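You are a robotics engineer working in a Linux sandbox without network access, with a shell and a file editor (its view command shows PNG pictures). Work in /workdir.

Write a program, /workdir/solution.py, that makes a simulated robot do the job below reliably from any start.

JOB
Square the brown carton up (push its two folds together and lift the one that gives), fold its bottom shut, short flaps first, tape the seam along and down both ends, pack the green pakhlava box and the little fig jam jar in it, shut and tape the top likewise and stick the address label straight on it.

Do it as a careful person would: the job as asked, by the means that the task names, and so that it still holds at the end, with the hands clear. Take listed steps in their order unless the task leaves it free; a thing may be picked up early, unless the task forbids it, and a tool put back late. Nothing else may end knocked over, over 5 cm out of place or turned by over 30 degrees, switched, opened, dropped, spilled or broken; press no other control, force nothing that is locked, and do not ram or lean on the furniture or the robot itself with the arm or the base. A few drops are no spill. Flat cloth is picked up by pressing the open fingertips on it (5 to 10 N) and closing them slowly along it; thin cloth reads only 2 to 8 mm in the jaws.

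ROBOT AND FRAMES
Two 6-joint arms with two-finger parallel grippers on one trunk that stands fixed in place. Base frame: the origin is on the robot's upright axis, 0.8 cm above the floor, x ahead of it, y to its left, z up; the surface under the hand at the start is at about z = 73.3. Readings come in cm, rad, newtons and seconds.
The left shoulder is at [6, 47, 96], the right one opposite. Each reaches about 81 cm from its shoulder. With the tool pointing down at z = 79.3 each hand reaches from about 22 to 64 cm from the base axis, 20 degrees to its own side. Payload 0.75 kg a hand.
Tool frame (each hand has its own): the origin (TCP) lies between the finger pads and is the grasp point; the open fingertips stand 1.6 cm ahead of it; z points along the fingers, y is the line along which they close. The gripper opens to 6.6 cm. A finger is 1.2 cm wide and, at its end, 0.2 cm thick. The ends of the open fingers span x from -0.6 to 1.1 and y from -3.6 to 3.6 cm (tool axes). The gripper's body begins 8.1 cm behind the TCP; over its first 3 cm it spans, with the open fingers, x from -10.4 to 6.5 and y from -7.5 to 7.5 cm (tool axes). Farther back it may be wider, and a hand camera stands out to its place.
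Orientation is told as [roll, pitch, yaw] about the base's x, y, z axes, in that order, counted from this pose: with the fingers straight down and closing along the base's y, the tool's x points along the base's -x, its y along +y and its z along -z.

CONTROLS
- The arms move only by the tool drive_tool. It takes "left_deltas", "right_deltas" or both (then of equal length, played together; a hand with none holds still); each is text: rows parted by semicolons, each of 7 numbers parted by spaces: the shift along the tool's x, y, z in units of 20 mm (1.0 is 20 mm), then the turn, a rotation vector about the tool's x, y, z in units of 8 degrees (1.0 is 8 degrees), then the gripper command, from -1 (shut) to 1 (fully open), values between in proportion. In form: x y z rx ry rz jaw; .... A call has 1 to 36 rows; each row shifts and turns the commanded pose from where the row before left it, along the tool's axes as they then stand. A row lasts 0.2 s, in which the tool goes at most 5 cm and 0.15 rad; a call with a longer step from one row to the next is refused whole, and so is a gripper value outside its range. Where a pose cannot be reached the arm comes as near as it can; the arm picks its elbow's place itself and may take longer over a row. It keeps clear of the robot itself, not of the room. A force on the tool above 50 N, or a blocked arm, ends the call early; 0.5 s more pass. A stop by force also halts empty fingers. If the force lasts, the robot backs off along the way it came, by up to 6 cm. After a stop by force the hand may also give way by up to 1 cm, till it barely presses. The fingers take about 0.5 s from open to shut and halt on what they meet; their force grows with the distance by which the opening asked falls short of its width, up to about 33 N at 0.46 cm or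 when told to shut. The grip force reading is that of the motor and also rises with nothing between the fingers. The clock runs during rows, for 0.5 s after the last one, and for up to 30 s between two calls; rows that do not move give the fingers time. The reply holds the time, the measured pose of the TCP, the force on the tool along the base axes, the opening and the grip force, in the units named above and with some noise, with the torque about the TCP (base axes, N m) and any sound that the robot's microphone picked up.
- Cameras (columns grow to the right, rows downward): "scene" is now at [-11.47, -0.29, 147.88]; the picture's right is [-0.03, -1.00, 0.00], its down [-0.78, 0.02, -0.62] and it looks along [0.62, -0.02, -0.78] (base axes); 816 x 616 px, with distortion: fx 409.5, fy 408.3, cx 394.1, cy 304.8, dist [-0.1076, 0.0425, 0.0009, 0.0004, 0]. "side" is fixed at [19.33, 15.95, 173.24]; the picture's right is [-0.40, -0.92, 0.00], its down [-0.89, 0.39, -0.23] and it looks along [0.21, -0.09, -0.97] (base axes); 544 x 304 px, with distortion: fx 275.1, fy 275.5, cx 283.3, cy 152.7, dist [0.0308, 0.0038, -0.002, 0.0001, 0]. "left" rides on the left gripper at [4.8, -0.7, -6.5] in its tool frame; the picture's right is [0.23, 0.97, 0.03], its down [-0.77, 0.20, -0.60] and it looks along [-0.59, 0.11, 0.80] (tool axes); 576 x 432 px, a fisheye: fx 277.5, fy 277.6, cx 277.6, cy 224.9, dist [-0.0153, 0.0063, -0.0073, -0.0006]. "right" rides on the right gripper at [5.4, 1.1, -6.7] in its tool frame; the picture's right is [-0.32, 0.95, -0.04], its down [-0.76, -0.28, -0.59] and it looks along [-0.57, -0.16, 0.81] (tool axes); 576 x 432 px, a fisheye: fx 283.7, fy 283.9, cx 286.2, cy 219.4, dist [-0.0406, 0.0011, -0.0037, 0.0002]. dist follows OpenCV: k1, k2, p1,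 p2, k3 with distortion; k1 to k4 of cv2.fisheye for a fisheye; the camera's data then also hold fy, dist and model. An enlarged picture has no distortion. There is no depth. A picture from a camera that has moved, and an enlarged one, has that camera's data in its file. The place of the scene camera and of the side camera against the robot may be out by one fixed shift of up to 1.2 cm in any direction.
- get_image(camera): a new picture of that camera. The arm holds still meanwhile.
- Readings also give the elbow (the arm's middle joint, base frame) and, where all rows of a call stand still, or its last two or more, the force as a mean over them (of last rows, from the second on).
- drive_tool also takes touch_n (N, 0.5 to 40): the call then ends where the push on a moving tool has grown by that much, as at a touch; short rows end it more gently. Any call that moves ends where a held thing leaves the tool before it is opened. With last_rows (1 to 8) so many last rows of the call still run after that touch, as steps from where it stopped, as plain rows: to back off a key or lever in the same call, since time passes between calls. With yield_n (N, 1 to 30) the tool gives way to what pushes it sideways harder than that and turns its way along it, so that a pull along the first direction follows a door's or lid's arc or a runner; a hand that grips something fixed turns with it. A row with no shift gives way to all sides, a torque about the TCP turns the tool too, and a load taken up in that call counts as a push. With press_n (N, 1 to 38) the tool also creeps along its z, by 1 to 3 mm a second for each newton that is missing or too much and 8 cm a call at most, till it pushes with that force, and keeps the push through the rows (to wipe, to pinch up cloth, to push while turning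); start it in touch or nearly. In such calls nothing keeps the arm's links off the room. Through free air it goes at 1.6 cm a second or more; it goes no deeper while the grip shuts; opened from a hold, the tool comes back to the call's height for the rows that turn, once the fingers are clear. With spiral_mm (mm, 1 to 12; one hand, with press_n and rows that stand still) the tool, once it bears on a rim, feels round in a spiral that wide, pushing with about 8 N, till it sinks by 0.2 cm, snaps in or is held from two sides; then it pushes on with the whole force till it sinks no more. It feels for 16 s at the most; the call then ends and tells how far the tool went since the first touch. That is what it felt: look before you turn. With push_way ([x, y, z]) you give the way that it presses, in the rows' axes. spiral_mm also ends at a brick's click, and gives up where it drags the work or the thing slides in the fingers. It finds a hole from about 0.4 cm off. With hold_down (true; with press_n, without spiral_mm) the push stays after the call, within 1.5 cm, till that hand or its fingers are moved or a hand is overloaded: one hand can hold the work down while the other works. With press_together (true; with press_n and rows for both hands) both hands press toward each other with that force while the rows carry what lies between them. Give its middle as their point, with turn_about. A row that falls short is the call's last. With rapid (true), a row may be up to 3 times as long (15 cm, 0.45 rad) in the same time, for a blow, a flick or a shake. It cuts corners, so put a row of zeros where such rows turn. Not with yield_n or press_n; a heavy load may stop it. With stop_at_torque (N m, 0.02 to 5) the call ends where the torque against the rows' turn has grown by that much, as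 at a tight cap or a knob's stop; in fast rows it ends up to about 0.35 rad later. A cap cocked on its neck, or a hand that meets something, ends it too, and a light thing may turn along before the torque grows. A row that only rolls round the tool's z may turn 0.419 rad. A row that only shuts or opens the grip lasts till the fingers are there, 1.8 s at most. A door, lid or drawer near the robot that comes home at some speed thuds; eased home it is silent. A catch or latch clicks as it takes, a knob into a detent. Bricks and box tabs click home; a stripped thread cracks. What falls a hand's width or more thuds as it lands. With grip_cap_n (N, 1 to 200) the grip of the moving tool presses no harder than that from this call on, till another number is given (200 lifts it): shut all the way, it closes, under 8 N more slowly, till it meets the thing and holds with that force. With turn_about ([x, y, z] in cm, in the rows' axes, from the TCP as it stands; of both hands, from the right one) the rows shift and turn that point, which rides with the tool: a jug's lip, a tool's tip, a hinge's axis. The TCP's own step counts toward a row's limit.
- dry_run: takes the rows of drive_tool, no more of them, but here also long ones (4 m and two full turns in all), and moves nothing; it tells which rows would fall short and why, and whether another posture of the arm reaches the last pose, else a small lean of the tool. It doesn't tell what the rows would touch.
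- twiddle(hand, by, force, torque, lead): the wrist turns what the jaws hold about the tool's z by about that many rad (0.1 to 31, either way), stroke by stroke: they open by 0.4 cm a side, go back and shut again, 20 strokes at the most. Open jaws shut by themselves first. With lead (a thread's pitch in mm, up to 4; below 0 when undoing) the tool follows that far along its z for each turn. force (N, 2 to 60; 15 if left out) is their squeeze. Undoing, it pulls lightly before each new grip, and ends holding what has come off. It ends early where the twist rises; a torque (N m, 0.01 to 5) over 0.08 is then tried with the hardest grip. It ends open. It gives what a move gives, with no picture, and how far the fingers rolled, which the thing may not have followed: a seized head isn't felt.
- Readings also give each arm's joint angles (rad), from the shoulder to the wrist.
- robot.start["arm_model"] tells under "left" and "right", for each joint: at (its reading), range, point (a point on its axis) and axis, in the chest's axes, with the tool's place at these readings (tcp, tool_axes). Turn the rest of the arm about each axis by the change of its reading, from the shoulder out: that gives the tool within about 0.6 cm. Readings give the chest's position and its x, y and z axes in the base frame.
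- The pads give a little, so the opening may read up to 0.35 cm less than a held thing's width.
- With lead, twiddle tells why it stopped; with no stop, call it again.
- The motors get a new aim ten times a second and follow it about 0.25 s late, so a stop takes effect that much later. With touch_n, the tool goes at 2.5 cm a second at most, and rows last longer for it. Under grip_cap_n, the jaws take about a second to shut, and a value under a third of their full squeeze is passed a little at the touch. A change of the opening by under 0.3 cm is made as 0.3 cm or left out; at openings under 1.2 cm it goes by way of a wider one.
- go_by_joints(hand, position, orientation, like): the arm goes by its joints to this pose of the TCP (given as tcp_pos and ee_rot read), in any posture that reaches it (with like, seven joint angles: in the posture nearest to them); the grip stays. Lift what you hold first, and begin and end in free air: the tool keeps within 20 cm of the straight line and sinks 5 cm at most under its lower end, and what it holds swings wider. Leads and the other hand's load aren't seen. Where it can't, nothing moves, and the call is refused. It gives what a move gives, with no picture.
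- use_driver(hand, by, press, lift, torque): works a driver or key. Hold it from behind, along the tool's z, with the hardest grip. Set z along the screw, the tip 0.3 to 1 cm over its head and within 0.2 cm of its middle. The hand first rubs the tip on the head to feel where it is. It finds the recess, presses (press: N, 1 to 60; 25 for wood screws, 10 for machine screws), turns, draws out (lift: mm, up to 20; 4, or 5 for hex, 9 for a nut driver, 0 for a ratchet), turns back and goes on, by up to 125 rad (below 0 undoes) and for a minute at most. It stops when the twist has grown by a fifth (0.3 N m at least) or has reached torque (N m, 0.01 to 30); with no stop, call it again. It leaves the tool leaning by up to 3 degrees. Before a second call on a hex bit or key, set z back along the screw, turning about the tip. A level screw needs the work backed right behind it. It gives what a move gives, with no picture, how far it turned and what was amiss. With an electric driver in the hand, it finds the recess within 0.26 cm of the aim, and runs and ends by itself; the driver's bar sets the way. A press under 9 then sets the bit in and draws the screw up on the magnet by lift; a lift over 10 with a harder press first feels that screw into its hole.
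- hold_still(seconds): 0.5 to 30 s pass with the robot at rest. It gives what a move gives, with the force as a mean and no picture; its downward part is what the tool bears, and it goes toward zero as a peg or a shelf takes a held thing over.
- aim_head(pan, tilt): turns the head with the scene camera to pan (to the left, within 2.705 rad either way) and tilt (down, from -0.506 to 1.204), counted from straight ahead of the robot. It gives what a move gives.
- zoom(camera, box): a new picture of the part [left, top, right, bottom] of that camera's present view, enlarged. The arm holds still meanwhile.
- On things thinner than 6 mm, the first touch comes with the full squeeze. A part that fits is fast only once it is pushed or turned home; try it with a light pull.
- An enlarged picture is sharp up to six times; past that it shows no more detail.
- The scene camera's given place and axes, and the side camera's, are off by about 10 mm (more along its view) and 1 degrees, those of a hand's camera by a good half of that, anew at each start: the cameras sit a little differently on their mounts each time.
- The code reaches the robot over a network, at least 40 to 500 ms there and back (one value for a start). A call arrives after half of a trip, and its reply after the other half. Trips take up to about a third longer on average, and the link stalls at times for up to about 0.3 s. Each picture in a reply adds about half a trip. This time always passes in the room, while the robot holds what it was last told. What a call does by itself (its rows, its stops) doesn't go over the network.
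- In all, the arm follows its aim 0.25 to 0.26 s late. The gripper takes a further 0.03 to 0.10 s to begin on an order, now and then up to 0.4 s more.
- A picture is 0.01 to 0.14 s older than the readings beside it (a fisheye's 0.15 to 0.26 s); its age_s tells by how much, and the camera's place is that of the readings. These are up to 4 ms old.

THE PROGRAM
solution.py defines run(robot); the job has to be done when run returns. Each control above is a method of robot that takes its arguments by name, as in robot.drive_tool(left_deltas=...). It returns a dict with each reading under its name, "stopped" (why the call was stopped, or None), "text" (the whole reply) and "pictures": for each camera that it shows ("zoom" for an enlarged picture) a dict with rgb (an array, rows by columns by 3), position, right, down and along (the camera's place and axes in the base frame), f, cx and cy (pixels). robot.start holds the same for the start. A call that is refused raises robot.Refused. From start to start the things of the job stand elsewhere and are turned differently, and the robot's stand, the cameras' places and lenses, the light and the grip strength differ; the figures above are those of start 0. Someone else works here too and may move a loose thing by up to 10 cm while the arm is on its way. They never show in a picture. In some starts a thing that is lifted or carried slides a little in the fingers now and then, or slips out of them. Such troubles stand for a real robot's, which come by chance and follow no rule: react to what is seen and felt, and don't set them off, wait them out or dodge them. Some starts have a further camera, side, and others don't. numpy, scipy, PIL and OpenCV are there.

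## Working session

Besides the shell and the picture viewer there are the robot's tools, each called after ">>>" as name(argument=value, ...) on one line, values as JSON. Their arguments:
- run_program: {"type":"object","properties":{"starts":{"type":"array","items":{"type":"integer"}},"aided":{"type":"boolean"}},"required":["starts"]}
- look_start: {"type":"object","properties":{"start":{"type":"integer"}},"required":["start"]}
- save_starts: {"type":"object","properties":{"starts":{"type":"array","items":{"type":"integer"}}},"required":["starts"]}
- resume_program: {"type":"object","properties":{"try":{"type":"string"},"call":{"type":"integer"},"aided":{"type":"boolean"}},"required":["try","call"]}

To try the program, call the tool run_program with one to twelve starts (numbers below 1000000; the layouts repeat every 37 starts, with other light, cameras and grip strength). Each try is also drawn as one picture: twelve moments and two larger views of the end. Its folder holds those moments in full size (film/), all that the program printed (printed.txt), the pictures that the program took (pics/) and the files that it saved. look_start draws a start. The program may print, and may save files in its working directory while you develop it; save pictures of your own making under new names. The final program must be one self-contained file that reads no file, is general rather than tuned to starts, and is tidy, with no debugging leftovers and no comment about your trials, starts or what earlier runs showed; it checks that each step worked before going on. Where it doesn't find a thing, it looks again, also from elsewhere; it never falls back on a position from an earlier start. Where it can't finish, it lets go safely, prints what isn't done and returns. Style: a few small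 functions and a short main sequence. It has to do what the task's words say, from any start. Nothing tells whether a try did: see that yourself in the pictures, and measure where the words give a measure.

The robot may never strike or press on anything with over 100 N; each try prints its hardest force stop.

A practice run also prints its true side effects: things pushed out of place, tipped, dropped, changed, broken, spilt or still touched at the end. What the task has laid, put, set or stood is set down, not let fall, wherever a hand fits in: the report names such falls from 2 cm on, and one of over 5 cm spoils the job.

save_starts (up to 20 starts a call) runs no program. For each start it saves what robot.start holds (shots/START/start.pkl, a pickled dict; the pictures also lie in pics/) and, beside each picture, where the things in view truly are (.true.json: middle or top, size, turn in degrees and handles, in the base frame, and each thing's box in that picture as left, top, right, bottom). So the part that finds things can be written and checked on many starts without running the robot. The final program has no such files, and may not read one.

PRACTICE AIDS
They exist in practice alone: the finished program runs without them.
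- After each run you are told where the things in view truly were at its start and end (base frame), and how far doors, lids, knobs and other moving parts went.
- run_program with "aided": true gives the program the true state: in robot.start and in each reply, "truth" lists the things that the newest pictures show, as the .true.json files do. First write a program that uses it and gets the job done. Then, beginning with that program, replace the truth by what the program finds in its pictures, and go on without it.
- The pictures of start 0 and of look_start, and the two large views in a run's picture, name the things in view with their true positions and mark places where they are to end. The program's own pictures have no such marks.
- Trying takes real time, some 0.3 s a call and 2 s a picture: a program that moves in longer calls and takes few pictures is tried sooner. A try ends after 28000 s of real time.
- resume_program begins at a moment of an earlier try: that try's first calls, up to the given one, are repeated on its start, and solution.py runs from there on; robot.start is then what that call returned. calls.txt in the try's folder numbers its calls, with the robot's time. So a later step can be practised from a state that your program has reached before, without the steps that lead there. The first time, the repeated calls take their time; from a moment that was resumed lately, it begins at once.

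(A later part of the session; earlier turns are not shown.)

>>> run_program(starts=[124,134,21,148,150,152,154,155,164,166], aided=true)

```text
start 124: the program ran to its end; ended at 1002 s after 426 calls; force stops 1, the hardest at 51 N; side effects: none; picture: runs/122_start124/film.png
truly, at the start (base frame, cm): brown carton middle [47.1, -12.5, 74.9], turned -80.0 degrees; green pakhlava box middle [45.2, 28.7, 76.5], turned -8.0 degrees; brown carton inside top [42.7, -13.3, 82.6], turned -80.0 degrees; little fig jam jar middle [46.3, 12.4, 77.3], turned -119.0 degrees; address label middle [58.4, 23.8, 82.2], turned -89.0 degrees; brown carton left bottom flap middle [38.1, -10.6, 75.6], turned to 0.0 degrees (shut 90.0, open 0.0); brown carton front bottom flap middle [38.4, -14.1, 74.9], turned to 0.0 degrees (shut 90.0, open 0.0); brown carton left wall middle [46.5, -9.1, 75.6], turned to 2.0 degrees (shut 90.0, open 0.0); brown carton back bottom flap middle [41.0, -28.9, 75.8], turned to 0.0 degrees (shut 90.0, open 0.0); brown carton left top flap middle [54.9, -7.6, 75.6], turned to 0.0 degrees (shut 90.0, open 0.0); brown carton front top flap middle [55.9, -11.0, 74.9], turned to 0.0 degrees (shut 90.0, open 0.0); brown carton back wall middle [49.8, -27.3, 75.8], turned to 178.0 degrees (shut 90.0, open 0.0); brown carton back top flap middle [58.5, -25.7, 75.8], turned to 0.0 degrees (shut 90.0, open 0.0); label feeder middle [61.0, 23.8, 78.5], turned -89.0 degrees
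truly, at the end (base frame, cm): brown carton middle [49.3, -8.8, 80.0], turned -59.0 degrees; green pakhlava box middle [41.1, -9.7, 77.2], turned -59.0 degrees; brown carton inside top [42.7, -12.8, 75.5], turned -59.0 degrees; little fig jam jar middle [47.1, -19.4, 78.0], turned -73.0 degrees; address label middle [44.9, -12.2, 85.3], turned -150.0 degrees; brown carton right top flap middle [46.4, -19.1, 84.6], turned to 90.0 degrees (shut 90.0, open 0.0); brown carton back top flap middle [39.3, -14.8, 85.0], turned to 90.2 degrees (shut 90.0, open 0.0); brown carton right wall middle [48.4, -22.4, 80.0], turned to 89.9 degrees (shut 90.0, open 0.0); brown carton back wall middle [36.1, -16.7, 80.0], turned to 90.1 degrees (shut 90.0, open 0.0); brown carton front top flap middle [46.0, -10.8, 85.0], turned to 90.3 degrees (shut 90.0, open 0.0); label feeder middle [60.9, 23.8, 78.5], turned -89.0 degrees; red tape gun middle [56.0, -51.9, 77.6], turned -14.0 degrees; brown carton left top flap middle [38.9, -6.5, 84.6], turned to 90.0 degrees (shut 90.0, open 0.0); brown carton back bottom flap middle [39.3, -14.8, 74.9], turned to 90.0 degrees (shut 90.0, open 0.0); brown carton front bottom flap middle [46.0, -10.8, 74.9], turned to 90.0 degrees (shut 90.0, open 0.0); brown carton left wall middle [36.9, -3.2, 80.0], turned to 89.9 degrees (shut 90.0, open 0.0)
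truly, parts that move: brown carton left bottom flap turns from 90 (shut) to 0 (open) degrees: 0 at the start, 0 to 113.5 on the way, 89.7 at the end; brown carton front bottom flap turns from 90 (shut) to 0 (open) degrees: 0 at the start, -5.8 to 90.3 on the way, 90 at the end; brown carton left wall turns from 90 (shut) to 0 (open) degrees: 2 at the start, 2 to 135 on the way, 89.9 at the end; brown carton back bottom flap turns from 90 (shut) to 0 (open) degrees: 0 at the start, -5.5 to 90.3 on the way, 90 at the end; brown carton left top flap turns from 90 (shut) to 0 (open) degrees: 0 at the start, 0 to 114.8 on the way, 90 at the end; brown carton front top flap turns from 90 (shut) to 0 (open) degrees: 0 at the start, -34.3 to 90.3 on the way, 90.3 at the end; brown carton back wall turns from 90 (shut) to 0 (open) degrees: 178 at the start, 45 to 178 on the way, 90.1 at the end; brown carton back top flap turns from 90 (shut) to 0 (open) degrees: 0 at the start, -34.6 to 90.3 on the way, 90.2 at the end

start 134: the program ran to its end; ended at 1395 s after 509 calls; force stops 0; side effects: none; picture: runs/122_start134/film.png
truly, at the start (base frame, cm): brown carton middle [38.2, -12.2, 74.4], turned -86.0 degrees; green pakhlava box middle [39.5, 27.7, 76.0], turned 5.0 degrees; brown carton inside top [33.8, -12.5, 82.1], turned -86.0 degrees; little fig jam jar middle [42.4, 11.6, 76.7], turned -65.0 degrees; address label middle [59.6, 16.9, 81.8], turned -68.0 degrees; brown carton left bottom flap middle [29.5, -9.3, 75.1], turned to 0.0 degrees (shut 90.0, open 0.0); brown carton front bottom flap middle [29.4, -12.8, 74.4], turned to 0.0 degrees (shut 90.0, open 0.0); brown carton left wall middle [38.0, -8.7, 75.1], turned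 to 2.0 degrees (shut 90.0, open 0.0); brown carton back bottom flap middle [30.5, -27.8, 75.4], turned to 0.0 degrees (shut 90.0, open 0.0); brown carton left top flap middle [46.4, -8.0, 75.1], turned to 0.0 degrees (shut 90.0, open 0.0); brown carton front top flap middle [47.1, -11.5, 74.4], turned to 0.0 degrees (shut 90.0, open 0.0); brown carton back wall middle [39.3, -27.1, 75.4], turned to 178.0 degrees (shut 90.0, open 0.0); label feeder middle [62.0, 17.8, 78.0], turned -68.0 degrees; brown carton back top flap middle [48.2, -26.4, 75.4], turned to 0.0 degrees (shut 90.0, open 0.0)
truly, at the end (base frame, cm): brown carton middle [46.7, -8.2, 79.5], turned -54.0 degrees; green pakhlava box middle [38.8, -10.6, 76.6], turned -54.0 degrees; brown carton inside top [40.5, -12.7, 75.1], turned -54.0 degrees; little fig jam jar middle [44.7, -18.6, 77.4], turned -15.0 degrees; address label middle [42.8, -12.3, 84.8], turned -144.0 degrees; brown carton right top flap middle [44.7, -18.7, 84.2], turned to 90.0 degrees (shut 90.0, open 0.0); red tape gun middle [44.4, -48.9, 77.2], turned 23.0 degrees; brown carton right wall middle [46.9, -21.8, 79.5], turned to 90.1 degrees (shut 90.0, open 0.0); brown carton back top flap middle [37.3, -14.9, 84.6], turned to 90.2 degrees (shut 90.0, open 0.0); brown carton back wall middle [34.2, -17.1, 79.5], turned to 89.9 degrees (shut 90.0, open 0.0); brown carton front top flap middle [43.6, -10.5, 84.6], turned to 90.3 degrees (shut 90.0, open 0.0); label feeder middle [62.0, 17.8, 78.0], turned -68.0 degrees; brown carton left top flap middle [36.2, -6.7, 84.2], turned to 90.0 degrees (shut 90.0, open 0.0); brown carton back bottom flap middle [37.3, -14.9, 74.4], turned to 90.0 degrees (shut 90.0, open 0.0); brown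 carton front bottom flap middle [43.6, -10.5, 74.4], turned to 90.0 degrees (shut 90.0, open 0.0); brown carton left wall middle [33.9, -3.6, 79.5], turned to 90.1 degrees (shut 90.0, open 0.0)
truly, parts that move: brown carton left bottom flap turns from 90 (shut) to 0 (open) degrees: 0 at the start, 0 to 117.9 on the way, 89.7 at the end; brown carton front bottom flap turns from 90 (shut) to 0 (open) degrees: 0 at the start, -1 to 90.3 on the way, 90 at the end; brown carton left wall turns from 90 (shut) to 0 (open) degrees: 2 at the start, 2 to 135 on the way, 90.1 at the end; brown carton back bottom flap turns from 90 (shut) to 0 (open) degrees: 0 at the start, -1.2 to 90.3 on the way, 90 at the end; brown carton left top flap turns from 90 (shut) to 0 (open) degrees: 0 at the start, 0 to 116.2 on the way, 90 at the end; brown carton front top flap turns from 90 (shut) to 0 (open) degrees: 0 at the start, -40.2 to 90.3 on the way, 90.3 at the end; brown carton back wall turns from 90 (shut) to 0 (open) degrees: 178 at the start, 45 to 178 on the way, 89.9 at the end; brown carton back top flap turns from 90 (shut) to 0 (open) degrees: 0 at the start, -33.8 to 90.3 on the way, 90.2 at the end

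start 21: the program ran to its end; ended at 1153 s after 459 calls; force stops 0; side effects: none; picture: runs/122_start21/film.png
truly, at the start (base frame, cm): brown carton middle [47.4, -15.6, 74.0], turned -106.0 degrees; green pakhlava box middle [37.4, 21.2, 75.6], turned -1.0 degrees; brown carton inside top [43.1, -14.4, 81.7], turned -106.0 degrees; little fig jam jar middle [35.3, 10.2, 76.4], turned -99.0 degrees; address label middle [56.9, 21.5, 81.4], turned -91.0 degrees; brown carton back bottom flap middle [34.7, -27.6, 75.0], turned to 0.0 degrees (shut 90.0, open 0.0); brown carton front bottom flap middle [38.8, -13.1, 74.0], turned to 0.0 degrees (shut 90.0, open 0.0); brown carton left bottom flap middle [40.2, -9.9, 74.7], turned to 0.0 degrees (shut 90.0, open 0.0); brown carton back wall middle [43.3, -30.0, 75.0], turned to 178.0 degrees (shut 90.0, open 0.0); brown carton left wall middle [48.4, -12.2, 74.7], turned to 2.0 degrees (shut 90.0, open 0.0); label feeder middle [59.5, 21.4, 77.6], turned -91.0 degrees; brown carton back top flap middle [51.8, -32.4, 75.0], turned to 0.0 degrees (shut 90.0, open 0.0); brown carton front top flap middle [55.9, -18.0, 74.0], turned to 0.0 degrees (shut 90.0, open 0.0); brown carton left top flap middle [56.5, -14.5, 74.7], turned to 0.0 degrees (shut 90.0, open 0.0)
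truly, at the end (base frame, cm): brown carton middle [49.3, -9.9, 79.1], turned -59.0 degrees; green pakhlava box middle [41.0, -10.5, 76.3], turned -59.0 degrees; brown carton inside top [42.7, -13.9, 74.7], turned -59.0 degrees; little fig jam jar middle [46.6, -19.7, 77.2], turned -110.0 degrees; address label middle [45.2, -13.1, 84.4], turned -148.0 degrees; brown carton right top flap middle [46.5, -20.2, 83.8], turned to 90.0 degrees (shut 90.0, open 0.0); brown carton back top flap middle [39.4, -15.9, 84.2], turned to 90.2 degrees (shut 90.0, open 0.0); brown carton right wall middle [48.5, -23.5, 79.1], turned to 90.0 degrees (shut 90.0, open 0.0); brown carton back wall middle [36.1, -17.9, 79.1], turned to 90.0 degrees (shut 90.0, open 0.0); brown carton front top flap middle [46.0, -11.9, 84.2], turned to 90.3 degrees (shut 90.0, open 0.0); label feeder middle [59.5, 21.5, 77.6], turned -91.0 degrees; red tape gun middle [54.0, -55.2, 76.8], turned 0.0 degrees; brown carton left top flap middle [38.9, -7.6, 83.8], turned to 90.0 degrees (shut 90.0, open 0.0); brown carton back bottom flap middle [39.4, -15.9, 74.0], turned to 90.0 degrees (shut 90.0, open 0.0); brown carton front bottom flap middle [46.0, -11.9, 74.0], turned to 90.0 degrees (shut 90.0, open 0.0); brown carton left wall middle [36.9, -4.3, 79.1], turned to 90.0 degrees (shut 90.0, open 0.0)
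truly, parts that move: brown carton back bottom flap turns from 90 (shut) to 0 (open) degrees: 0 at the start, -0.1 to 90.3 on the way, 90 at the end; brown carton front bottom flap turns from 90 (shut) to 0 (open) degrees: 0 at the start, -1.2 to 90.3 on the way, 90 at the end; brown carton left bottom flap turns from 90 (shut) to 0 (open) degrees: 0 at the start, 0 to 117.9 on the way, 89.7 at the end; brown carton back wall turns from 90 (shut) to 0 (open) degrees: 178 at the start, 45 to 178 on the way, 90 at the end; brown carton left wall turns from 90 (shut) to 0 (open) degrees: 2 at the start, 2 to 135 on the way, 90 at the end; brown carton back top flap turns from 90 (shut) to 0 (open) degrees: 0 at the start, -34 to 90.3 on the way, 90.2 at the end; brown carton front top flap turns from 90 (shut) to 0 (open) degrees: 0 at the start, -44.3 to 90.3 on the way, 90.3 at the end; brown carton left top flap turns from 90 (shut) to 0 (open) degrees: 0 at the start, 0 to 117.9 on the way, 90 at the end

start 148: the program ran to its end; ended at 1112 s after 412 calls; force stops 0; side effects: none; picture: runs/122_start148/film.png
truly, at the start (base frame, cm): brown carton middle [44.0, -7.0, 73.4], turned -80.0 degrees; green pakhlava box middle [37.1, 32.1, 75.0], turned 0.0 degrees; brown carton inside top [39.6, -7.8, 81.1], turned -80.0 degrees; little fig jam jar middle [39.6, 20.7, 75.6], turned -108.0 degrees; address label middle [54.5, 27.6, 80.8], turned -91.0 degrees; label feeder middle [57.1, 27.6, 77.0], turned -91.0 degrees; brown carton left bottom flap middle [35.0, -5.0, 74.1], turned to 0.0 degrees (shut 90.0, open 0.0); brown carton front bottom flap middle [35.2, -8.6, 73.4], turned to 0.0 degrees (shut 90.0, open 0.0); brown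 carton left wall middle [43.4, -3.6, 74.1], turned to 2.0 degrees (shut 90.0, open 0.0); brown carton back bottom flap middle [37.8, -23.3, 74.3], turned to 0.0 degrees (shut 90.0, open 0.0); brown carton back wall middle [46.6, -21.8, 74.3], turned to 178.0 degrees (shut 90.0, open 0.0); brown carton left top flap middle [51.8, -2.1, 74.1], turned to 0.0 degrees (shut 90.0, open 0.0); brown carton front top flap middle [52.7, -5.5, 73.4], turned to 0.0 degrees (shut 90.0, open 0.0); brown carton back top flap middle [55.3, -20.3, 74.3], turned to 0.0 degrees (shut 90.0, open 0.0)
truly, at the end (base frame, cm): brown carton middle [49.0, -7.0, 78.5], turned -54.0 degrees; green pakhlava box middle [41.0, -8.9, 75.7], turned -55.0 degrees; brown carton inside top [42.7, -11.5, 74.0], turned -54.0 degrees; little fig jam jar middle [46.8, -17.5, 76.3], turned -119.0 degrees; address label middle [45.2, -10.6, 83.7], turned -142.0 degrees; brown carton right top flap middle [47.0, -17.5, 83.2], turned to 90.0 degrees (shut 90.0, open 0.0); red tape gun middle [48.7, -41.6, 76.1], turned 11.0 degrees; label feeder middle [57.1, 27.6, 77.0], turned -91.0 degrees; brown carton back top flap middle [39.6, -13.8, 83.5], turned to 90.2 degrees (shut 90.0, open 0.0); brown carton right wall middle [49.3, -20.6, 78.5], turned to 89.7 degrees (shut 90.0, open 0.0); brown carton back wall middle [36.5, -16.0, 78.5], turned to 90.3 degrees (shut 90.0, open 0.0); brown carton front top flap middle [45.9, -9.3, 83.5], turned to 90.3 degrees (shut 90.0, open 0.0); brown carton left top flap middle [38.5, -5.5, 83.2], turned to 90.0 degrees (shut 90.0, open 0.0); brown carton back bottom flap middle [39.6, -13.8, 73.4], turned to 90.0 degrees (shut 90.0, open 0.0); brown carton left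 wall middle [36.2, -2.5, 78.5], turned to 89.7 degrees (shut 90.0, open 0.0); brown carton front bottom flap middle [45.9, -9.3, 73.4], turned to 90.0 degrees (shut 90.0, open 0.0)
truly, parts that move: brown carton left bottom flap turns from 90 (shut) to 0 (open) degrees: 0 at the start, 0 to 116.8 on the way, 89.7 at the end; brown carton front bottom flap turns from 90 (shut) to 0 (open) degrees: 0 at the start, -0.8 to 90.3 on the way, 90 at the end; brown carton left wall turns from 90 (shut) to 0 (open) degrees: 2 at the start, 2 to 135 on the way, 89.7 at the end; brown carton back bottom flap turns from 90 (shut) to 0 (open) degrees: 0 at the start, -1 to 90.3 on the way, 90 at the end; brown carton back wall turns from 90 (shut) to 0 (open) degrees: 178 at the start, 45 to 178 on the way, 90.3 at the end; brown carton left top flap turns from 90 (shut) to 0 (open) degrees: 0 at the start, 0 to 115.5 on the way, 90 at the end; brown carton front top flap turns from 90 (shut) to 0 (open) degrees: 0 at the start, -34.8 to 90.3 on the way, 90.3 at the end; brown carton back top flap turns from 90 (shut) to 0 (open) degrees: 0 at the start, -32.5 to 90.3 on the way, 90.2 at the end

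start 150: the program ran to its end; ended at 1016 s after 429 calls; force stops 1, the hardest at 68 N; side effects: none; picture: runs/122_start150/film.png
truly, at the start (base frame, cm): brown carton middle [42.3, -3.1, 74.9], turned -74.0 degrees; green pakhlava box middle [35.7, 37.5, 76.3], turned -2.0 degrees; brown carton inside top [38.0, -4.3, 82.6], turned -74.0 degrees; little fig jam jar middle [34.0, 23.0, 77.2], turned -85.0 degrees; address label middle [51.8, 31.6, 82.3], turned -87.0 degrees; brown carton left bottom flap middle [33.1, -2.1, 75.6], turned to 0.0 degrees (shut 90.0, open 0.0); brown carton front bottom flap middle [33.7, -5.6, 74.9], turned to 0.0 degrees (shut 90.0, open 0.0); brown carton left wall middle [41.3, 0.3, 75.6], turned to 2.0 degrees (shut 90.0, open 0.0); brown carton back bottom flap middle [38.0, -20.0, 75.8], turned to 0.0 degrees (shut 90.0, open 0.0); brown carton back wall middle [46.5, -17.5, 75.8], turned to 178.0 degrees (shut 90.0, open 0.0); brown carton left top flap middle [49.4, 2.7, 75.6], turned to 0.0 degrees (shut 90.0, open 0.0); brown carton front top flap middle [50.8, -0.6, 74.9], turned to 0.0 degrees (shut 90.0, open 0.0); label feeder middle [54.4, 31.8, 78.5], turned -87.0 degrees; brown carton back top flap middle [55.0, -15.0, 75.8], turned to 0.0 degrees (shut 90.0, open 0.0); red tape gun middle [50.8, -37.0, 77.6], turned -1.0 degrees
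truly, at the end (base frame, cm): brown carton middle [44.3, -4.8, 80.0], turned -55.0 degrees; green pakhlava box middle [36.4, -6.4, 77.0], turned -55.0 degrees; brown carton inside top [38.0, -9.2, 75.5], turned -55.0 degrees; little fig jam jar middle [42.4, -14.6, 77.9], turned -95.0 degrees; address label middle [40.7, -8.3, 85.3], turned -144.0 degrees; label feeder middle [54.4, 31.8, 78.5], turned -87.0 degrees; red tape gun middle [51.0, -37.2, 77.6], turned 0.0 degrees; brown carton right top flap middle [42.3, -15.2, 84.7], turned to 90.0 degrees (shut 90.0, open 0.0); brown carton right wall middle [44.5, -18.3, 80.0], turned to 89.8 degrees (shut 90.0, open 0.0); brown carton back top flap middle [34.9, -11.5, 85.0], turned to 90.2 degrees (shut 90.0, open 0.0); brown carton back wall middle [31.8, -13.7, 80.0], turned to 90.2 degrees (shut 90.0, open 0.0); brown carton front top flap middle [41.2, -7.0, 85.0], turned to 90.3 degrees (shut 90.0, open 0.0); brown carton left top flap middle [33.8, -3.2, 84.7], turned to 90.0 degrees (shut 90.0, open 0.0); brown carton left wall middle [31.5, -0.1, 80.0], turned to 89.8 degrees (shut 90.0, open 0.0); brown carton back bottom flap middle [34.9, -11.5, 74.9], turned to 90.0 degrees (shut 90.0, open 0.0)
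truly, parts that move: brown carton left bottom flap turns from 90 (shut) to 0 (open) degrees: 0 at the start, 0 to 118.5 on the way, 89.7 at the end; brown carton front bottom flap turns from 90 (shut) to 0 (open) degrees: 0 at the start, -6.2 to 90.3 on the way, 90 at the end; brown carton left wall turns from 90 (shut) to 0 (open) degrees: 2 at the start, 2 to 135 on the way, 89.8 at the end; brown carton back bottom flap turns from 90 (shut) to 0 (open) degrees: 0 at the start, -6.5 to 90.3 on the way, 90 at the end; brown carton back wall turns from 90 (shut) to 0 (open) degrees: 178 at the start, 45 to 178 on the way, 90.2 at the end; brown carton left top flap turns from 90 (shut) to 0 (open) degrees: 0 at the start, 0 to 116 on the way, 90 at the end; brown carton front top flap turns from 90 (shut) to 0 (open) degrees: 0 at the start, -39 to 90.3 on the way, 90.3 at the end; brown carton back top flap turns from 90 (shut) to 0 (open) degrees: 0 at the start, -37.4 to 90.3 on the way, 90.2 at the end

start 152: the program ran to its end; ended at 1092 s after 418 calls; force stops 0; side effects: none; picture: runs/122_start152/film.png
truly, at the start (base frame, cm): brown carton middle [44.1, -4.7, 73.7], turned -77.0 degrees; green pakhlava box middle [38.1, 22.9, 75.2], turned 15.0 degrees; brown carton inside top [39.7, -5.7, 81.3], turned -77.0 degrees; little fig jam jar middle [43.4, 16.3, 75.9], turned -79.0 degrees; address label middle [53.4, 21.8, 81.0], turned -97.0 degrees; label feeder middle [56.0, 21.5, 77.2], turned -97.0 degrees; brown carton left bottom flap middle [35.0, -3.1, 74.3], turned to 0.0 degrees (shut 90.0, open 0.0); brown carton front bottom flap middle [35.4, -6.7, 73.7], turned to 0.0 degrees (shut 90.0, open 0.0); brown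 carton left wall middle [43.3, -1.3, 74.3], turned to 2.0 degrees (shut 90.0, open 0.0); brown carton back bottom flap middle [38.7, -21.3, 74.6], turned to 0.0 degrees (shut 90.0, open 0.0); brown carton back wall middle [47.3, -19.4, 74.6], turned to 178.0 degrees (shut 90.0, open 0.0); brown carton left top flap middle [51.6, 0.5, 74.3], turned to 0.0 degrees (shut 90.0, open 0.0); brown carton front top flap middle [52.8, -2.8, 73.7], turned to 0.0 degrees (shut 90.0, open 0.0); brown carton back top flap middle [56.0, -17.4, 74.6], turned to 0.0 degrees (shut 90.0, open 0.0)
truly, at the end (base frame, cm): brown carton middle [49.6, -8.2, 78.7], turned -57.0 degrees; green pakhlava box middle [41.2, -9.1, 75.9], turned -57.0 degrees; brown carton inside top [43.2, -12.4, 74.3], turned -57.0 degrees; little fig jam jar middle [47.1, -18.1, 76.6], turned 13.0 degrees; address label middle [45.4, -11.8, 84.0], turned -146.0 degrees; brown carton right top flap middle [47.2, -18.6, 83.4], turned to 90.0 degrees (shut 90.0, open 0.0); brown carton back top flap middle [39.9, -14.6, 83.8], turned to 90.2 degrees (shut 90.0, open 0.0); brown carton right wall middle [49.3, -21.8, 78.7], turned to 89.8 degrees (shut 90.0, open 0.0); label feeder middle [55.9, 21.5, 77.2], turned -97.0 degrees; red tape gun middle [56.2, -45.8, 76.4], turned 24.0 degrees; brown carton back wall middle [36.8, -16.7, 78.7], turned to 90.2 degrees (shut 90.0, open 0.0); brown carton front top flap middle [46.4, -10.3, 83.8], turned to 90.3 degrees (shut 90.0, open 0.0); brown carton left top flap middle [39.1, -6.3, 83.4], turned to 90.0 degrees (shut 90.0, open 0.0); brown carton back bottom flap middle [39.9, -14.6, 73.7], turned to 90.0 degrees (shut 90.0, open 0.0); brown carton front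 bottom flap middle [46.4, -10.3, 73.7], turned to 90.0 degrees (shut 90.0, open 0.0); brown carton left wall middle [37.0, -3.1, 78.7], turned to 89.8 degrees (shut 90.0, open 0.0)
truly, parts that move: brown carton left bottom flap turns from 90 (shut) to 0 (open) degrees: 0 at the start, 0 to 116.6 on the way, 89.7 at the end; brown carton front bottom flap turns from 90 (shut) to 0 (open) degrees: 0 at the start, 0 to 90.3 on the way, 90 at the end; brown carton left wall turns from 90 (shut) to 0 (open) degrees: 2 at the start, 2 to 135 on the way, 89.8 at the end; brown carton back bottom flap turns from 90 (shut) to 0 (open) degrees: 0 at the start, -0.8 to 90.3 on the way, 90 at the end; brown carton back wall turns from 90 (shut) to 0 (open) degrees: 178 at the start, 45 to 178 on the way, 90.2 at the end; brown carton left top flap turns from 90 (shut) to 0 (open) degrees: 0 at the start, 0 to 117.1 on the way, 90 at the end; brown carton front top flap turns from 90 (shut) to 0 (open) degrees: 0 at the start, -37.9 to 90.3 on the way, 90.3 at the end; brown carton back top flap turns from 90 (shut) to 0 (open) degrees: 0 at the start, -33.6 to 90.3 on the way, 90.2 at the end

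start 154: the program ran to its end; ended at 1134 s after 420 calls; force stops 0; side effects: none; picture: runs/122_start154/film.png
truly, at the start (base frame, cm): brown carton middle [49.3, -5.6, 73.4], turned -79.0 degrees; green pakhlava box middle [35.5, 30.1, 74.9], turned 38.0 degrees; brown carton inside top [44.9, -6.4, 81.1], turned -79.0 degrees; little fig jam jar middle [38.2, 18.6, 75.6], turned -108.0 degrees; address label middle [54.5, 25.2, 80.8], turned -97.0 degrees; brown carton front bottom flap middle [40.6, -7.3, 73.4], turned to 0.0 degrees (shut 90.0, open 0.0); brown carton left bottom flap middle [40.3, -3.8, 74.1], turned to 0.0 degrees (shut 90.0, open 0.0); label feeder middle [57.1, 24.9, 77.0], turned -97.0 degrees; brown carton back bottom flap middle [43.5, -22.0, 74.3], turned to 0.0 degrees (shut 90.0, open 0.0); brown carton left wall middle [48.7, -2.1, 74.1], turned to 2.0 degrees (shut 90.0, open 0.0); brown carton back wall middle [52.2, -20.3, 74.3], turned to 178.0 degrees (shut 90.0, open 0.0); brown carton left top flap middle [57.0, -0.5, 74.1], turned to 0.0 degrees (shut 90.0, open 0.0); brown carton front top flap middle [58.0, -3.9, 73.4], turned to 0.0 degrees (shut 90.0, open 0.0); brown carton back top flap middle [60.9, -18.6, 74.3], turned to 0.0 degrees (shut 90.0, open 0.0)
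truly, at the end (base frame, cm): brown carton middle [50.1, -9.2, 78.5], turned -53.0 degrees; green pakhlava box middle [42.0, -11.3, 75.6], turned -54.0 degrees; brown carton inside top [44.0, -13.9, 74.0], turned -53.0 degrees; little fig jam jar middle [47.7, -19.2, 76.3], turned -118.0 degrees; address label middle [46.1, -12.9, 83.7], turned -143.0 degrees; brown carton right top flap middle [48.5, -19.8, 83.2], turned to 90.0 degrees (shut 90.0, open 0.0); brown carton back top flap middle [41.0, -16.3, 83.5], turned to 90.2 degrees (shut 90.0, open 0.0); label feeder middle [57.1, 24.9, 77.0], turned -97.0 degrees; brown carton right wall middle [50.8, -22.8, 78.5], turned to 89.6 degrees (shut 90.0, open 0.0); brown carton back wall middle [37.9, -18.5, 78.5], turned to 90.4 degrees (shut 90.0, open 0.0); brown carton front top flap middle [47.1, -11.5, 83.5], turned to 90.3 degrees (shut 90.0, open 0.0); red tape gun middle [60.2, -45.3, 76.1], turned 17.0 degrees; brown carton left top flap middle [39.6, -8.0, 83.2], turned to 90.0 degrees (shut 90.0, open 0.0); brown carton back bottom flap middle [41.0, -16.3, 73.4], turned to 90.0 degrees (shut 90.0, open 0.0); brown carton front bottom flap middle [47.1, -11.5, 73.4], turned to 90.0 degrees (shut 90.0, open 0.0); brown carton left wall middle [37.3, -5.0, 78.5], turned to 89.6 degrees (shut 90.0, open 0.0)
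truly, parts that move: brown carton front bottom flap turns from 90 (shut) to 0 (open) degrees: 0 at the start, -1.5 to 90.3 on the way, 90 at the end; brown carton left bottom flap turns from 90 (shut) to 0 (open) degrees: 0 at the start, 0 to 113.3 on the way, 89.7 at the end; brown carton back bottom flap turns from 90 (shut) to 0 (open) degrees: 0 at the start, -0.2 to 90.3 on the way, 90 at the end; brown carton left wall turns from 90 (shut) to 0 (open) degrees: 2 at the start, 2 to 135 on the way, 89.6 at the end; brown carton back wall turns from 90 (shut) to 0 (open) degrees: 178 at the start, 45 to 178 on the way, 90.4 at the end; brown carton left top flap turns from 90 (shut) to 0 (open) degrees: 0 at the start, 0 to 113.4 on the way, 90 at the end; brown carton front top flap turns from 90 (shut) to 0 (open) degrees: 0 at the start, -38.4 to 90.3 on the way, 90.3 at the end; brown carton back top flap turns from 90 (shut) to 0 (open) degrees: 0 at the start, -31.7 to 90.3 on the way, 90.2 at the end

start 155: the program ran to its end; ended at 1097 s after 407 calls; force stops 0; side effects: none; picture: runs/122_start155/film.png
truly, at the start (base frame, cm): brown carton middle [40.5, -2.7, 73.3], turned -82.0 degrees; green pakhlava box middle [43.0, 35.0, 74.8], turned -2.0 degrees; brown carton inside top [36.1, -3.3, 81.0], turned -82.0 degrees; little fig jam jar middle [39.4, 21.6, 75.8], turned -87.0 degrees; address label middle [59.7, 35.5, 80.6], turned -117.0 degrees; brown carton left bottom flap middle [31.6, -0.4, 74.0], turned to 0.0 degrees (shut 90.0, open 0.0); brown carton front bottom flap middle [31.7, -3.9, 73.3], turned to 0.0 degrees (shut 90.0, open 0.0); brown carton back bottom flap middle [33.7, -18.8, 74.2],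 turned to 0.0 degrees (shut 90.0, open 0.0); brown carton left wall middle [40.0, 0.7, 74.0], turned to 2.0 degrees (shut 90.0, open 0.0); label feeder middle [62.0, 34.3, 76.9], turned -117.0 degrees; brown carton back wall middle [42.5, -17.6, 74.2], turned to 178.0 degrees (shut 90.0, open 0.0); brown carton left top flap middle [48.4, 1.9, 74.0], turned to 0.0 degrees (shut 90.0, open 0.0); brown carton front top flap middle [49.3, -1.5, 73.3], turned to 0.0 degrees (shut 90.0, open 0.0); brown carton back top flap middle [51.3, -16.4, 74.2], turned to 0.0 degrees (shut 90.0, open 0.0)
truly, at the end (base frame, cm): brown carton middle [49.5, -8.8, 78.4], turned -56.0 degrees; green pakhlava box middle [41.5, -10.0, 75.5], turned -56.0 degrees; brown carton inside top [43.2, -13.1, 73.9], turned -56.0 degrees; little fig jam jar middle [47.4, -18.9, 76.5], turned -100.0 degrees; address label middle [45.3, -12.0, 83.6], turned -147.0 degrees; brown carton right top flap middle [47.2, -19.2, 83.0], turned to 90.0 degrees (shut 90.0, open 0.0); brown carton back top flap middle [39.8, -15.1, 83.4], turned to 90.2 degrees (shut 90.0, open 0.0); brown carton right wall middle [49.3, -22.4, 78.4], turned to 90.5 degrees (shut 90.0, open 0.0); red tape gun middle [55.2, -42.2, 76.0], turned 51.0 degrees; brown carton back wall middle [36.7, -17.3, 78.4], turned to 89.5 degrees (shut 90.0, open 0.0); brown carton front top flap middle [46.4, -11.0, 83.4], turned to 90.3 degrees (shut 90.0, open 0.0); label feeder middle [62.0, 34.3, 76.9], turned -116.0 degrees; brown carton left top flap middle [39.0, -7.0, 83.0], turned to 90.0 degrees (shut 90.0, open 0.0); brown carton back bottom flap middle [39.8, -15.1, 73.3], turned to 90.0 degrees (shut 90.0, open 0.0); brown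 carton front bottom flap middle [46.4, -11.0, 73.3], turned to 90.0 degrees (shut 90.0, open 0.0); brown carton left wall middle [36.9, -3.8, 78.4], turned to 90.5 degrees (shut 90.0, open 0.0)
truly, parts that move: brown carton left bottom flap turns from 90 (shut) to 0 (open) degrees: 0 at the start, 0 to 117.7 on the way, 89.7 at the end; brown carton front bottom flap turns from 90 (shut) to 0 (open) degrees: 0 at the start, 0 to 90.3 on the way, 90 at the end; brown carton back bottom flap turns from 90 (shut) to 0 (open) degrees: 0 at the start, -0.6 to 90.3 on the way, 90 at the end; brown carton left wall turns from 90 (shut) to 0 (open) degrees: 2 at the start, 2 to 135 on the way, 90.5 at the end; brown carton back wall turns from 90 (shut) to 0 (open) degrees: 178 at the start, 45 to 178 on the way, 89.5 at the end; brown carton left top flap turns from 90 (shut) to 0 (open) degrees: 0 at the start, 0 to 118.3 on the way, 90 at the end; brown carton front top flap turns from 90 (shut) to 0 (open) degrees: 0 at the start, -37.5 to 90.3 on the way, 90.3 at the end; brown carton back top flap turns from 90 (shut) to 0 (open) degrees: 0 at the start, -36 to 90.3 on the way, 90.2 at the end

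start 164: the program ran to its end; ended at 1188 s after 473 calls; force stops 0; side effects: none; picture: runs/122_start164/film.png
truly, at the start (base frame, cm): brown carton middle [36.6, -17.8, 75.1], turned -86.0 degrees; green pakhlava box middle [38.4, 21.7, 76.7], turned -22.0 degrees; brown carton inside top [32.1, -18.2, 82.8], turned -86.0 degrees; little fig jam jar middle [36.1, 7.7, 77.5], turned -101.0 degrees; address label middle [52.0, 14.7, 82.5], turned -96.0 degrees; brown carton left wall middle [36.3, -14.3, 75.8], turned to 2.0 degrees (shut 90.0, open 0.0); brown carton left bottom flap middle [27.9, -15.0, 75.8], turned to 0.0 degrees (shut 90.0, open 0.0); brown carton back wall middle [37.7, -32.8, 76.1], turned to 178.0 degrees (shut 90.0, open 0.0); brown carton front bottom flap middle [27.7, -18.5, 75.1], turned to 0.0 degrees (shut 90.0, open 0.0); brown carton left top flap middle [44.8, -13.7, 75.8], turned to 0.0 degrees (shut 90.0, open 0.0); brown carton front top flap middle [45.4, -17.2, 75.1], turned to 0.0 degrees (shut 90.0, open 0.0); label feeder middle [54.6, 14.4, 78.7], turned -96.0 degrees; brown carton back bottom flap middle [28.9, -33.5, 76.1], turned to 0.0 degrees (shut 90.0, open 0.0); brown carton back top flap middle [46.6, -32.1, 76.1], turned to 0.0 degrees (shut 90.0, open 0.0); red tape gun middle [39.6, -53.8, 77.9], turned 61.0 degrees; carton leaflet middle [72.2, -20.8, 88.2], turned -96.0 degrees
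truly, at the end (base frame, cm): brown carton middle [46.5, -6.1, 80.2], turned -56.0 degrees; green pakhlava box middle [38.5, -7.8, 77.4], turned -56.0 degrees; brown carton inside top [40.1, -10.5, 75.8], turned -56.0 degrees; little fig jam jar middle [44.3, -16.5, 78.2], turned -128.0 degrees; address label middle [42.5, -9.5, 85.5], turned -145.0 degrees; brown carton right top flap middle [44.3, -16.5, 84.9], turned to 90.0 degrees (shut 90.0, open 0.0); red tape gun middle [39.9, -52.9, 77.9], turned 61.0 degrees; brown carton right wall middle [46.5, -19.7, 80.2], turned to 90.0 degrees (shut 90.0, open 0.0); brown carton back top flap middle [36.9, -12.7, 85.3], turned to 90.2 degrees (shut 90.0, open 0.0); label feeder middle [54.6, 14.4, 78.7], turned -96.0 degrees; brown carton back wall middle [33.8, -14.8, 80.2], turned to 90.0 degrees (shut 90.0, open 0.0); brown carton front top flap middle [43.3, -8.3, 85.3], turned to 90.3 degrees (shut 90.0, open 0.0); brown carton left top flap middle [36.0, -4.4, 84.9], turned to 90.0 degrees (shut 90.0, open 0.0); brown carton back bottom flap middle [36.9, -12.7, 75.1], turned to 90.0 degrees (shut 90.0, open 0.0); carton leaflet middle [72.2, -20.8, 88.2], turned -96.0 degrees; brown carton left wall middle [33.8, -1.2, 80.2], turned to 90.0 degrees (shut 90.0, open 0.0)
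truly, parts that move: brown carton left wall turns from 90 (shut) to 0 (open) degrees: 2 at the start, 2 to 135 on the way, 90 at the end; brown carton left bottom flap turns from 90 (shut) to 0 (open) degrees: 0 at the start, 0 to 113.8 on the way, 89.7 at the end; brown carton back wall turns from 90 (shut) to 0 (open) degrees: 178 at the start, 45 to 178 on the way, 90 at the end; brown carton front bottom flap turns from 90 (shut) to 0 (open) degrees: 0 at the start, -0.6 to 90.3 on the way, 90 at the end; brown carton left top flap turns from 90 (shut) to 0 (open) degrees: 0 at the start, 0 to 116.4 on the way, 90 at the end; brown carton front top flap turns from 90 (shut) to 0 (open) degrees: 0 at the start, -38.4 to 90.3 on the way, 90.3 at the end; brown carton back bottom flap turns from 90 (shut) to 0 (open) degrees: 0 at the start, -0.5 to 90.3 on the way, 90 at the end; brown carton back top flap turns from 90 (shut) to 0 (open) degrees: 0 at the start, -35.6 to 90.3 on the way, 90.2 at the end

start 166: the program ran to its end; ended at 1021 s after 420 calls; force stops 0; side effects: none; picture: runs/122_start166/film.png
truly, at the start (base frame, cm): brown carton middle [42.0, -6.8, 74.0], turned -93.0 degrees; green pakhlava box middle [32.0, 33.7, 75.4], turned 0.0 degrees; brown carton inside top [37.6, -6.5, 81.7], turned -93.0 degrees; little fig jam jar middle [40.6, 19.8, 76.4], turned -110.0 degrees; address label middle [51.0, 24.8, 81.3], turned -107.0 degrees; brown carton left bottom flap middle [33.7, -2.8, 74.6], turned to 0.0 degrees (shut 90.0, open 0.0); brown carton front bottom flap middle [33.2, -6.3, 74.0], turned to 0.0 degrees (shut 90.0, open 0.0); brown carton left wall middle [42.2, -3.3, 74.6], turned to 2.0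 degrees (shut 90.0, open 0.0); brown carton back bottom flap middle [32.3, -21.3, 74.9], turned to 0.0 degrees (shut 90.0, open 0.0); brown carton left top flap middle [50.7, -3.7, 74.6], turned to 0.0 degrees (shut 90.0, open 0.0); brown carton back wall middle [41.2, -21.7, 74.9], turned to 178.0 degrees (shut 90.0, open 0.0); brown carton front top flap middle [50.9, -7.3, 74.0], turned to 0.0 degrees (shut 90.0, open 0.0); brown carton back top flap middle [50.1, -22.2, 74.9], turned to 0.0 degrees (shut 90.0, open 0.0); label feeder middle [53.5, 24.0, 77.6], turned -107.0 degrees
truly, at the end (base frame, cm): brown carton middle [49.7, -8.6, 79.1], turned -58.0 degrees; green pakhlava box middle [41.6, -9.9, 76.1], turned -58.0 degrees; brown carton inside top [43.2, -12.7, 74.6], turned -58.0 degrees; little fig jam jar middle [47.1, -18.7, 77.2], turned -155.0 degrees; address label middle [45.7, -12.0, 84.3], turned -148.0 degrees; brown carton right top flap middle [47.1, -19.0, 83.7], turned to 90.0 degrees (shut 90.0, open 0.0); label feeder middle [53.5, 24.0, 77.6], turned -107.0 degrees; brown carton back top flap middle [39.9, -14.8, 84.1], turned to 90.2 degrees (shut 90.0, open 0.0); brown carton right wall middle [49.1, -22.2, 79.1], turned to 89.6 degrees (shut 90.0, open 0.0); red tape gun middle [55.5, -44.7, 76.7], turned 37.0 degrees; brown carton back wall middle [36.7, -16.8, 79.1], turned to 90.4 degrees (shut 90.0, open 0.0); brown carton front top flap middle [46.5, -10.6, 84.1], turned to 90.3 degrees (shut 90.0, open 0.0); brown carton left top flap middle [39.3, -6.4, 83.7], turned to 90.0 degrees (shut 90.0, open 0.0); brown carton back bottom flap middle [39.9, -14.8, 74.0], turned to 90.0 degrees (shut 90.0, open 0.0); brown carton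 front bottom flap middle [46.5, -10.6, 74.0], turned to 90.0 degrees (shut 90.0, open 0.0); brown carton left wall middle [37.3, -3.2, 79.1], turned to 89.6 degrees (shut 90.0, open 0.0)
truly, parts that move: brown carton left bottom flap turns from 90 (shut) to 0 (open) degrees: 0 at the start, 0 to 114.4 on the way, 89.7 at the end; brown carton front bottom flap turns from 90 (shut) to 0 (open) degrees: 0 at the start, 0 to 90.3 on the way, 90 at the end; brown carton left wall turns from 90 (shut) to 0 (open) degrees: 2 at the start, 2 to 135 on the way, 89.6 at the end; brown carton back bottom flap turns from 90 (shut) to 0 (open) degrees: 0 at the start, -0.3 to 90.3 on the way, 90 at the end; brown carton left top flap turns from 90 (shut) to 0 (open) degrees: 0 at the start, 0 to 116.2 on the way, 90 at the end; brown carton back wall turns from 90 (shut) to 0 (open) degrees: 178 at the start, 45 to 178 on the way, 90.4 at the end; brown carton front top flap turns from 90 (shut) to 0 (open) degrees: 0 at the start, -39 to 90.3 on the way, 90.3 at the end; brown carton back top flap turns from 90 (shut) to 0 (open) degrees: 0 at the start, -33.5 to 90.3 on the way, 90.2 at the end
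```

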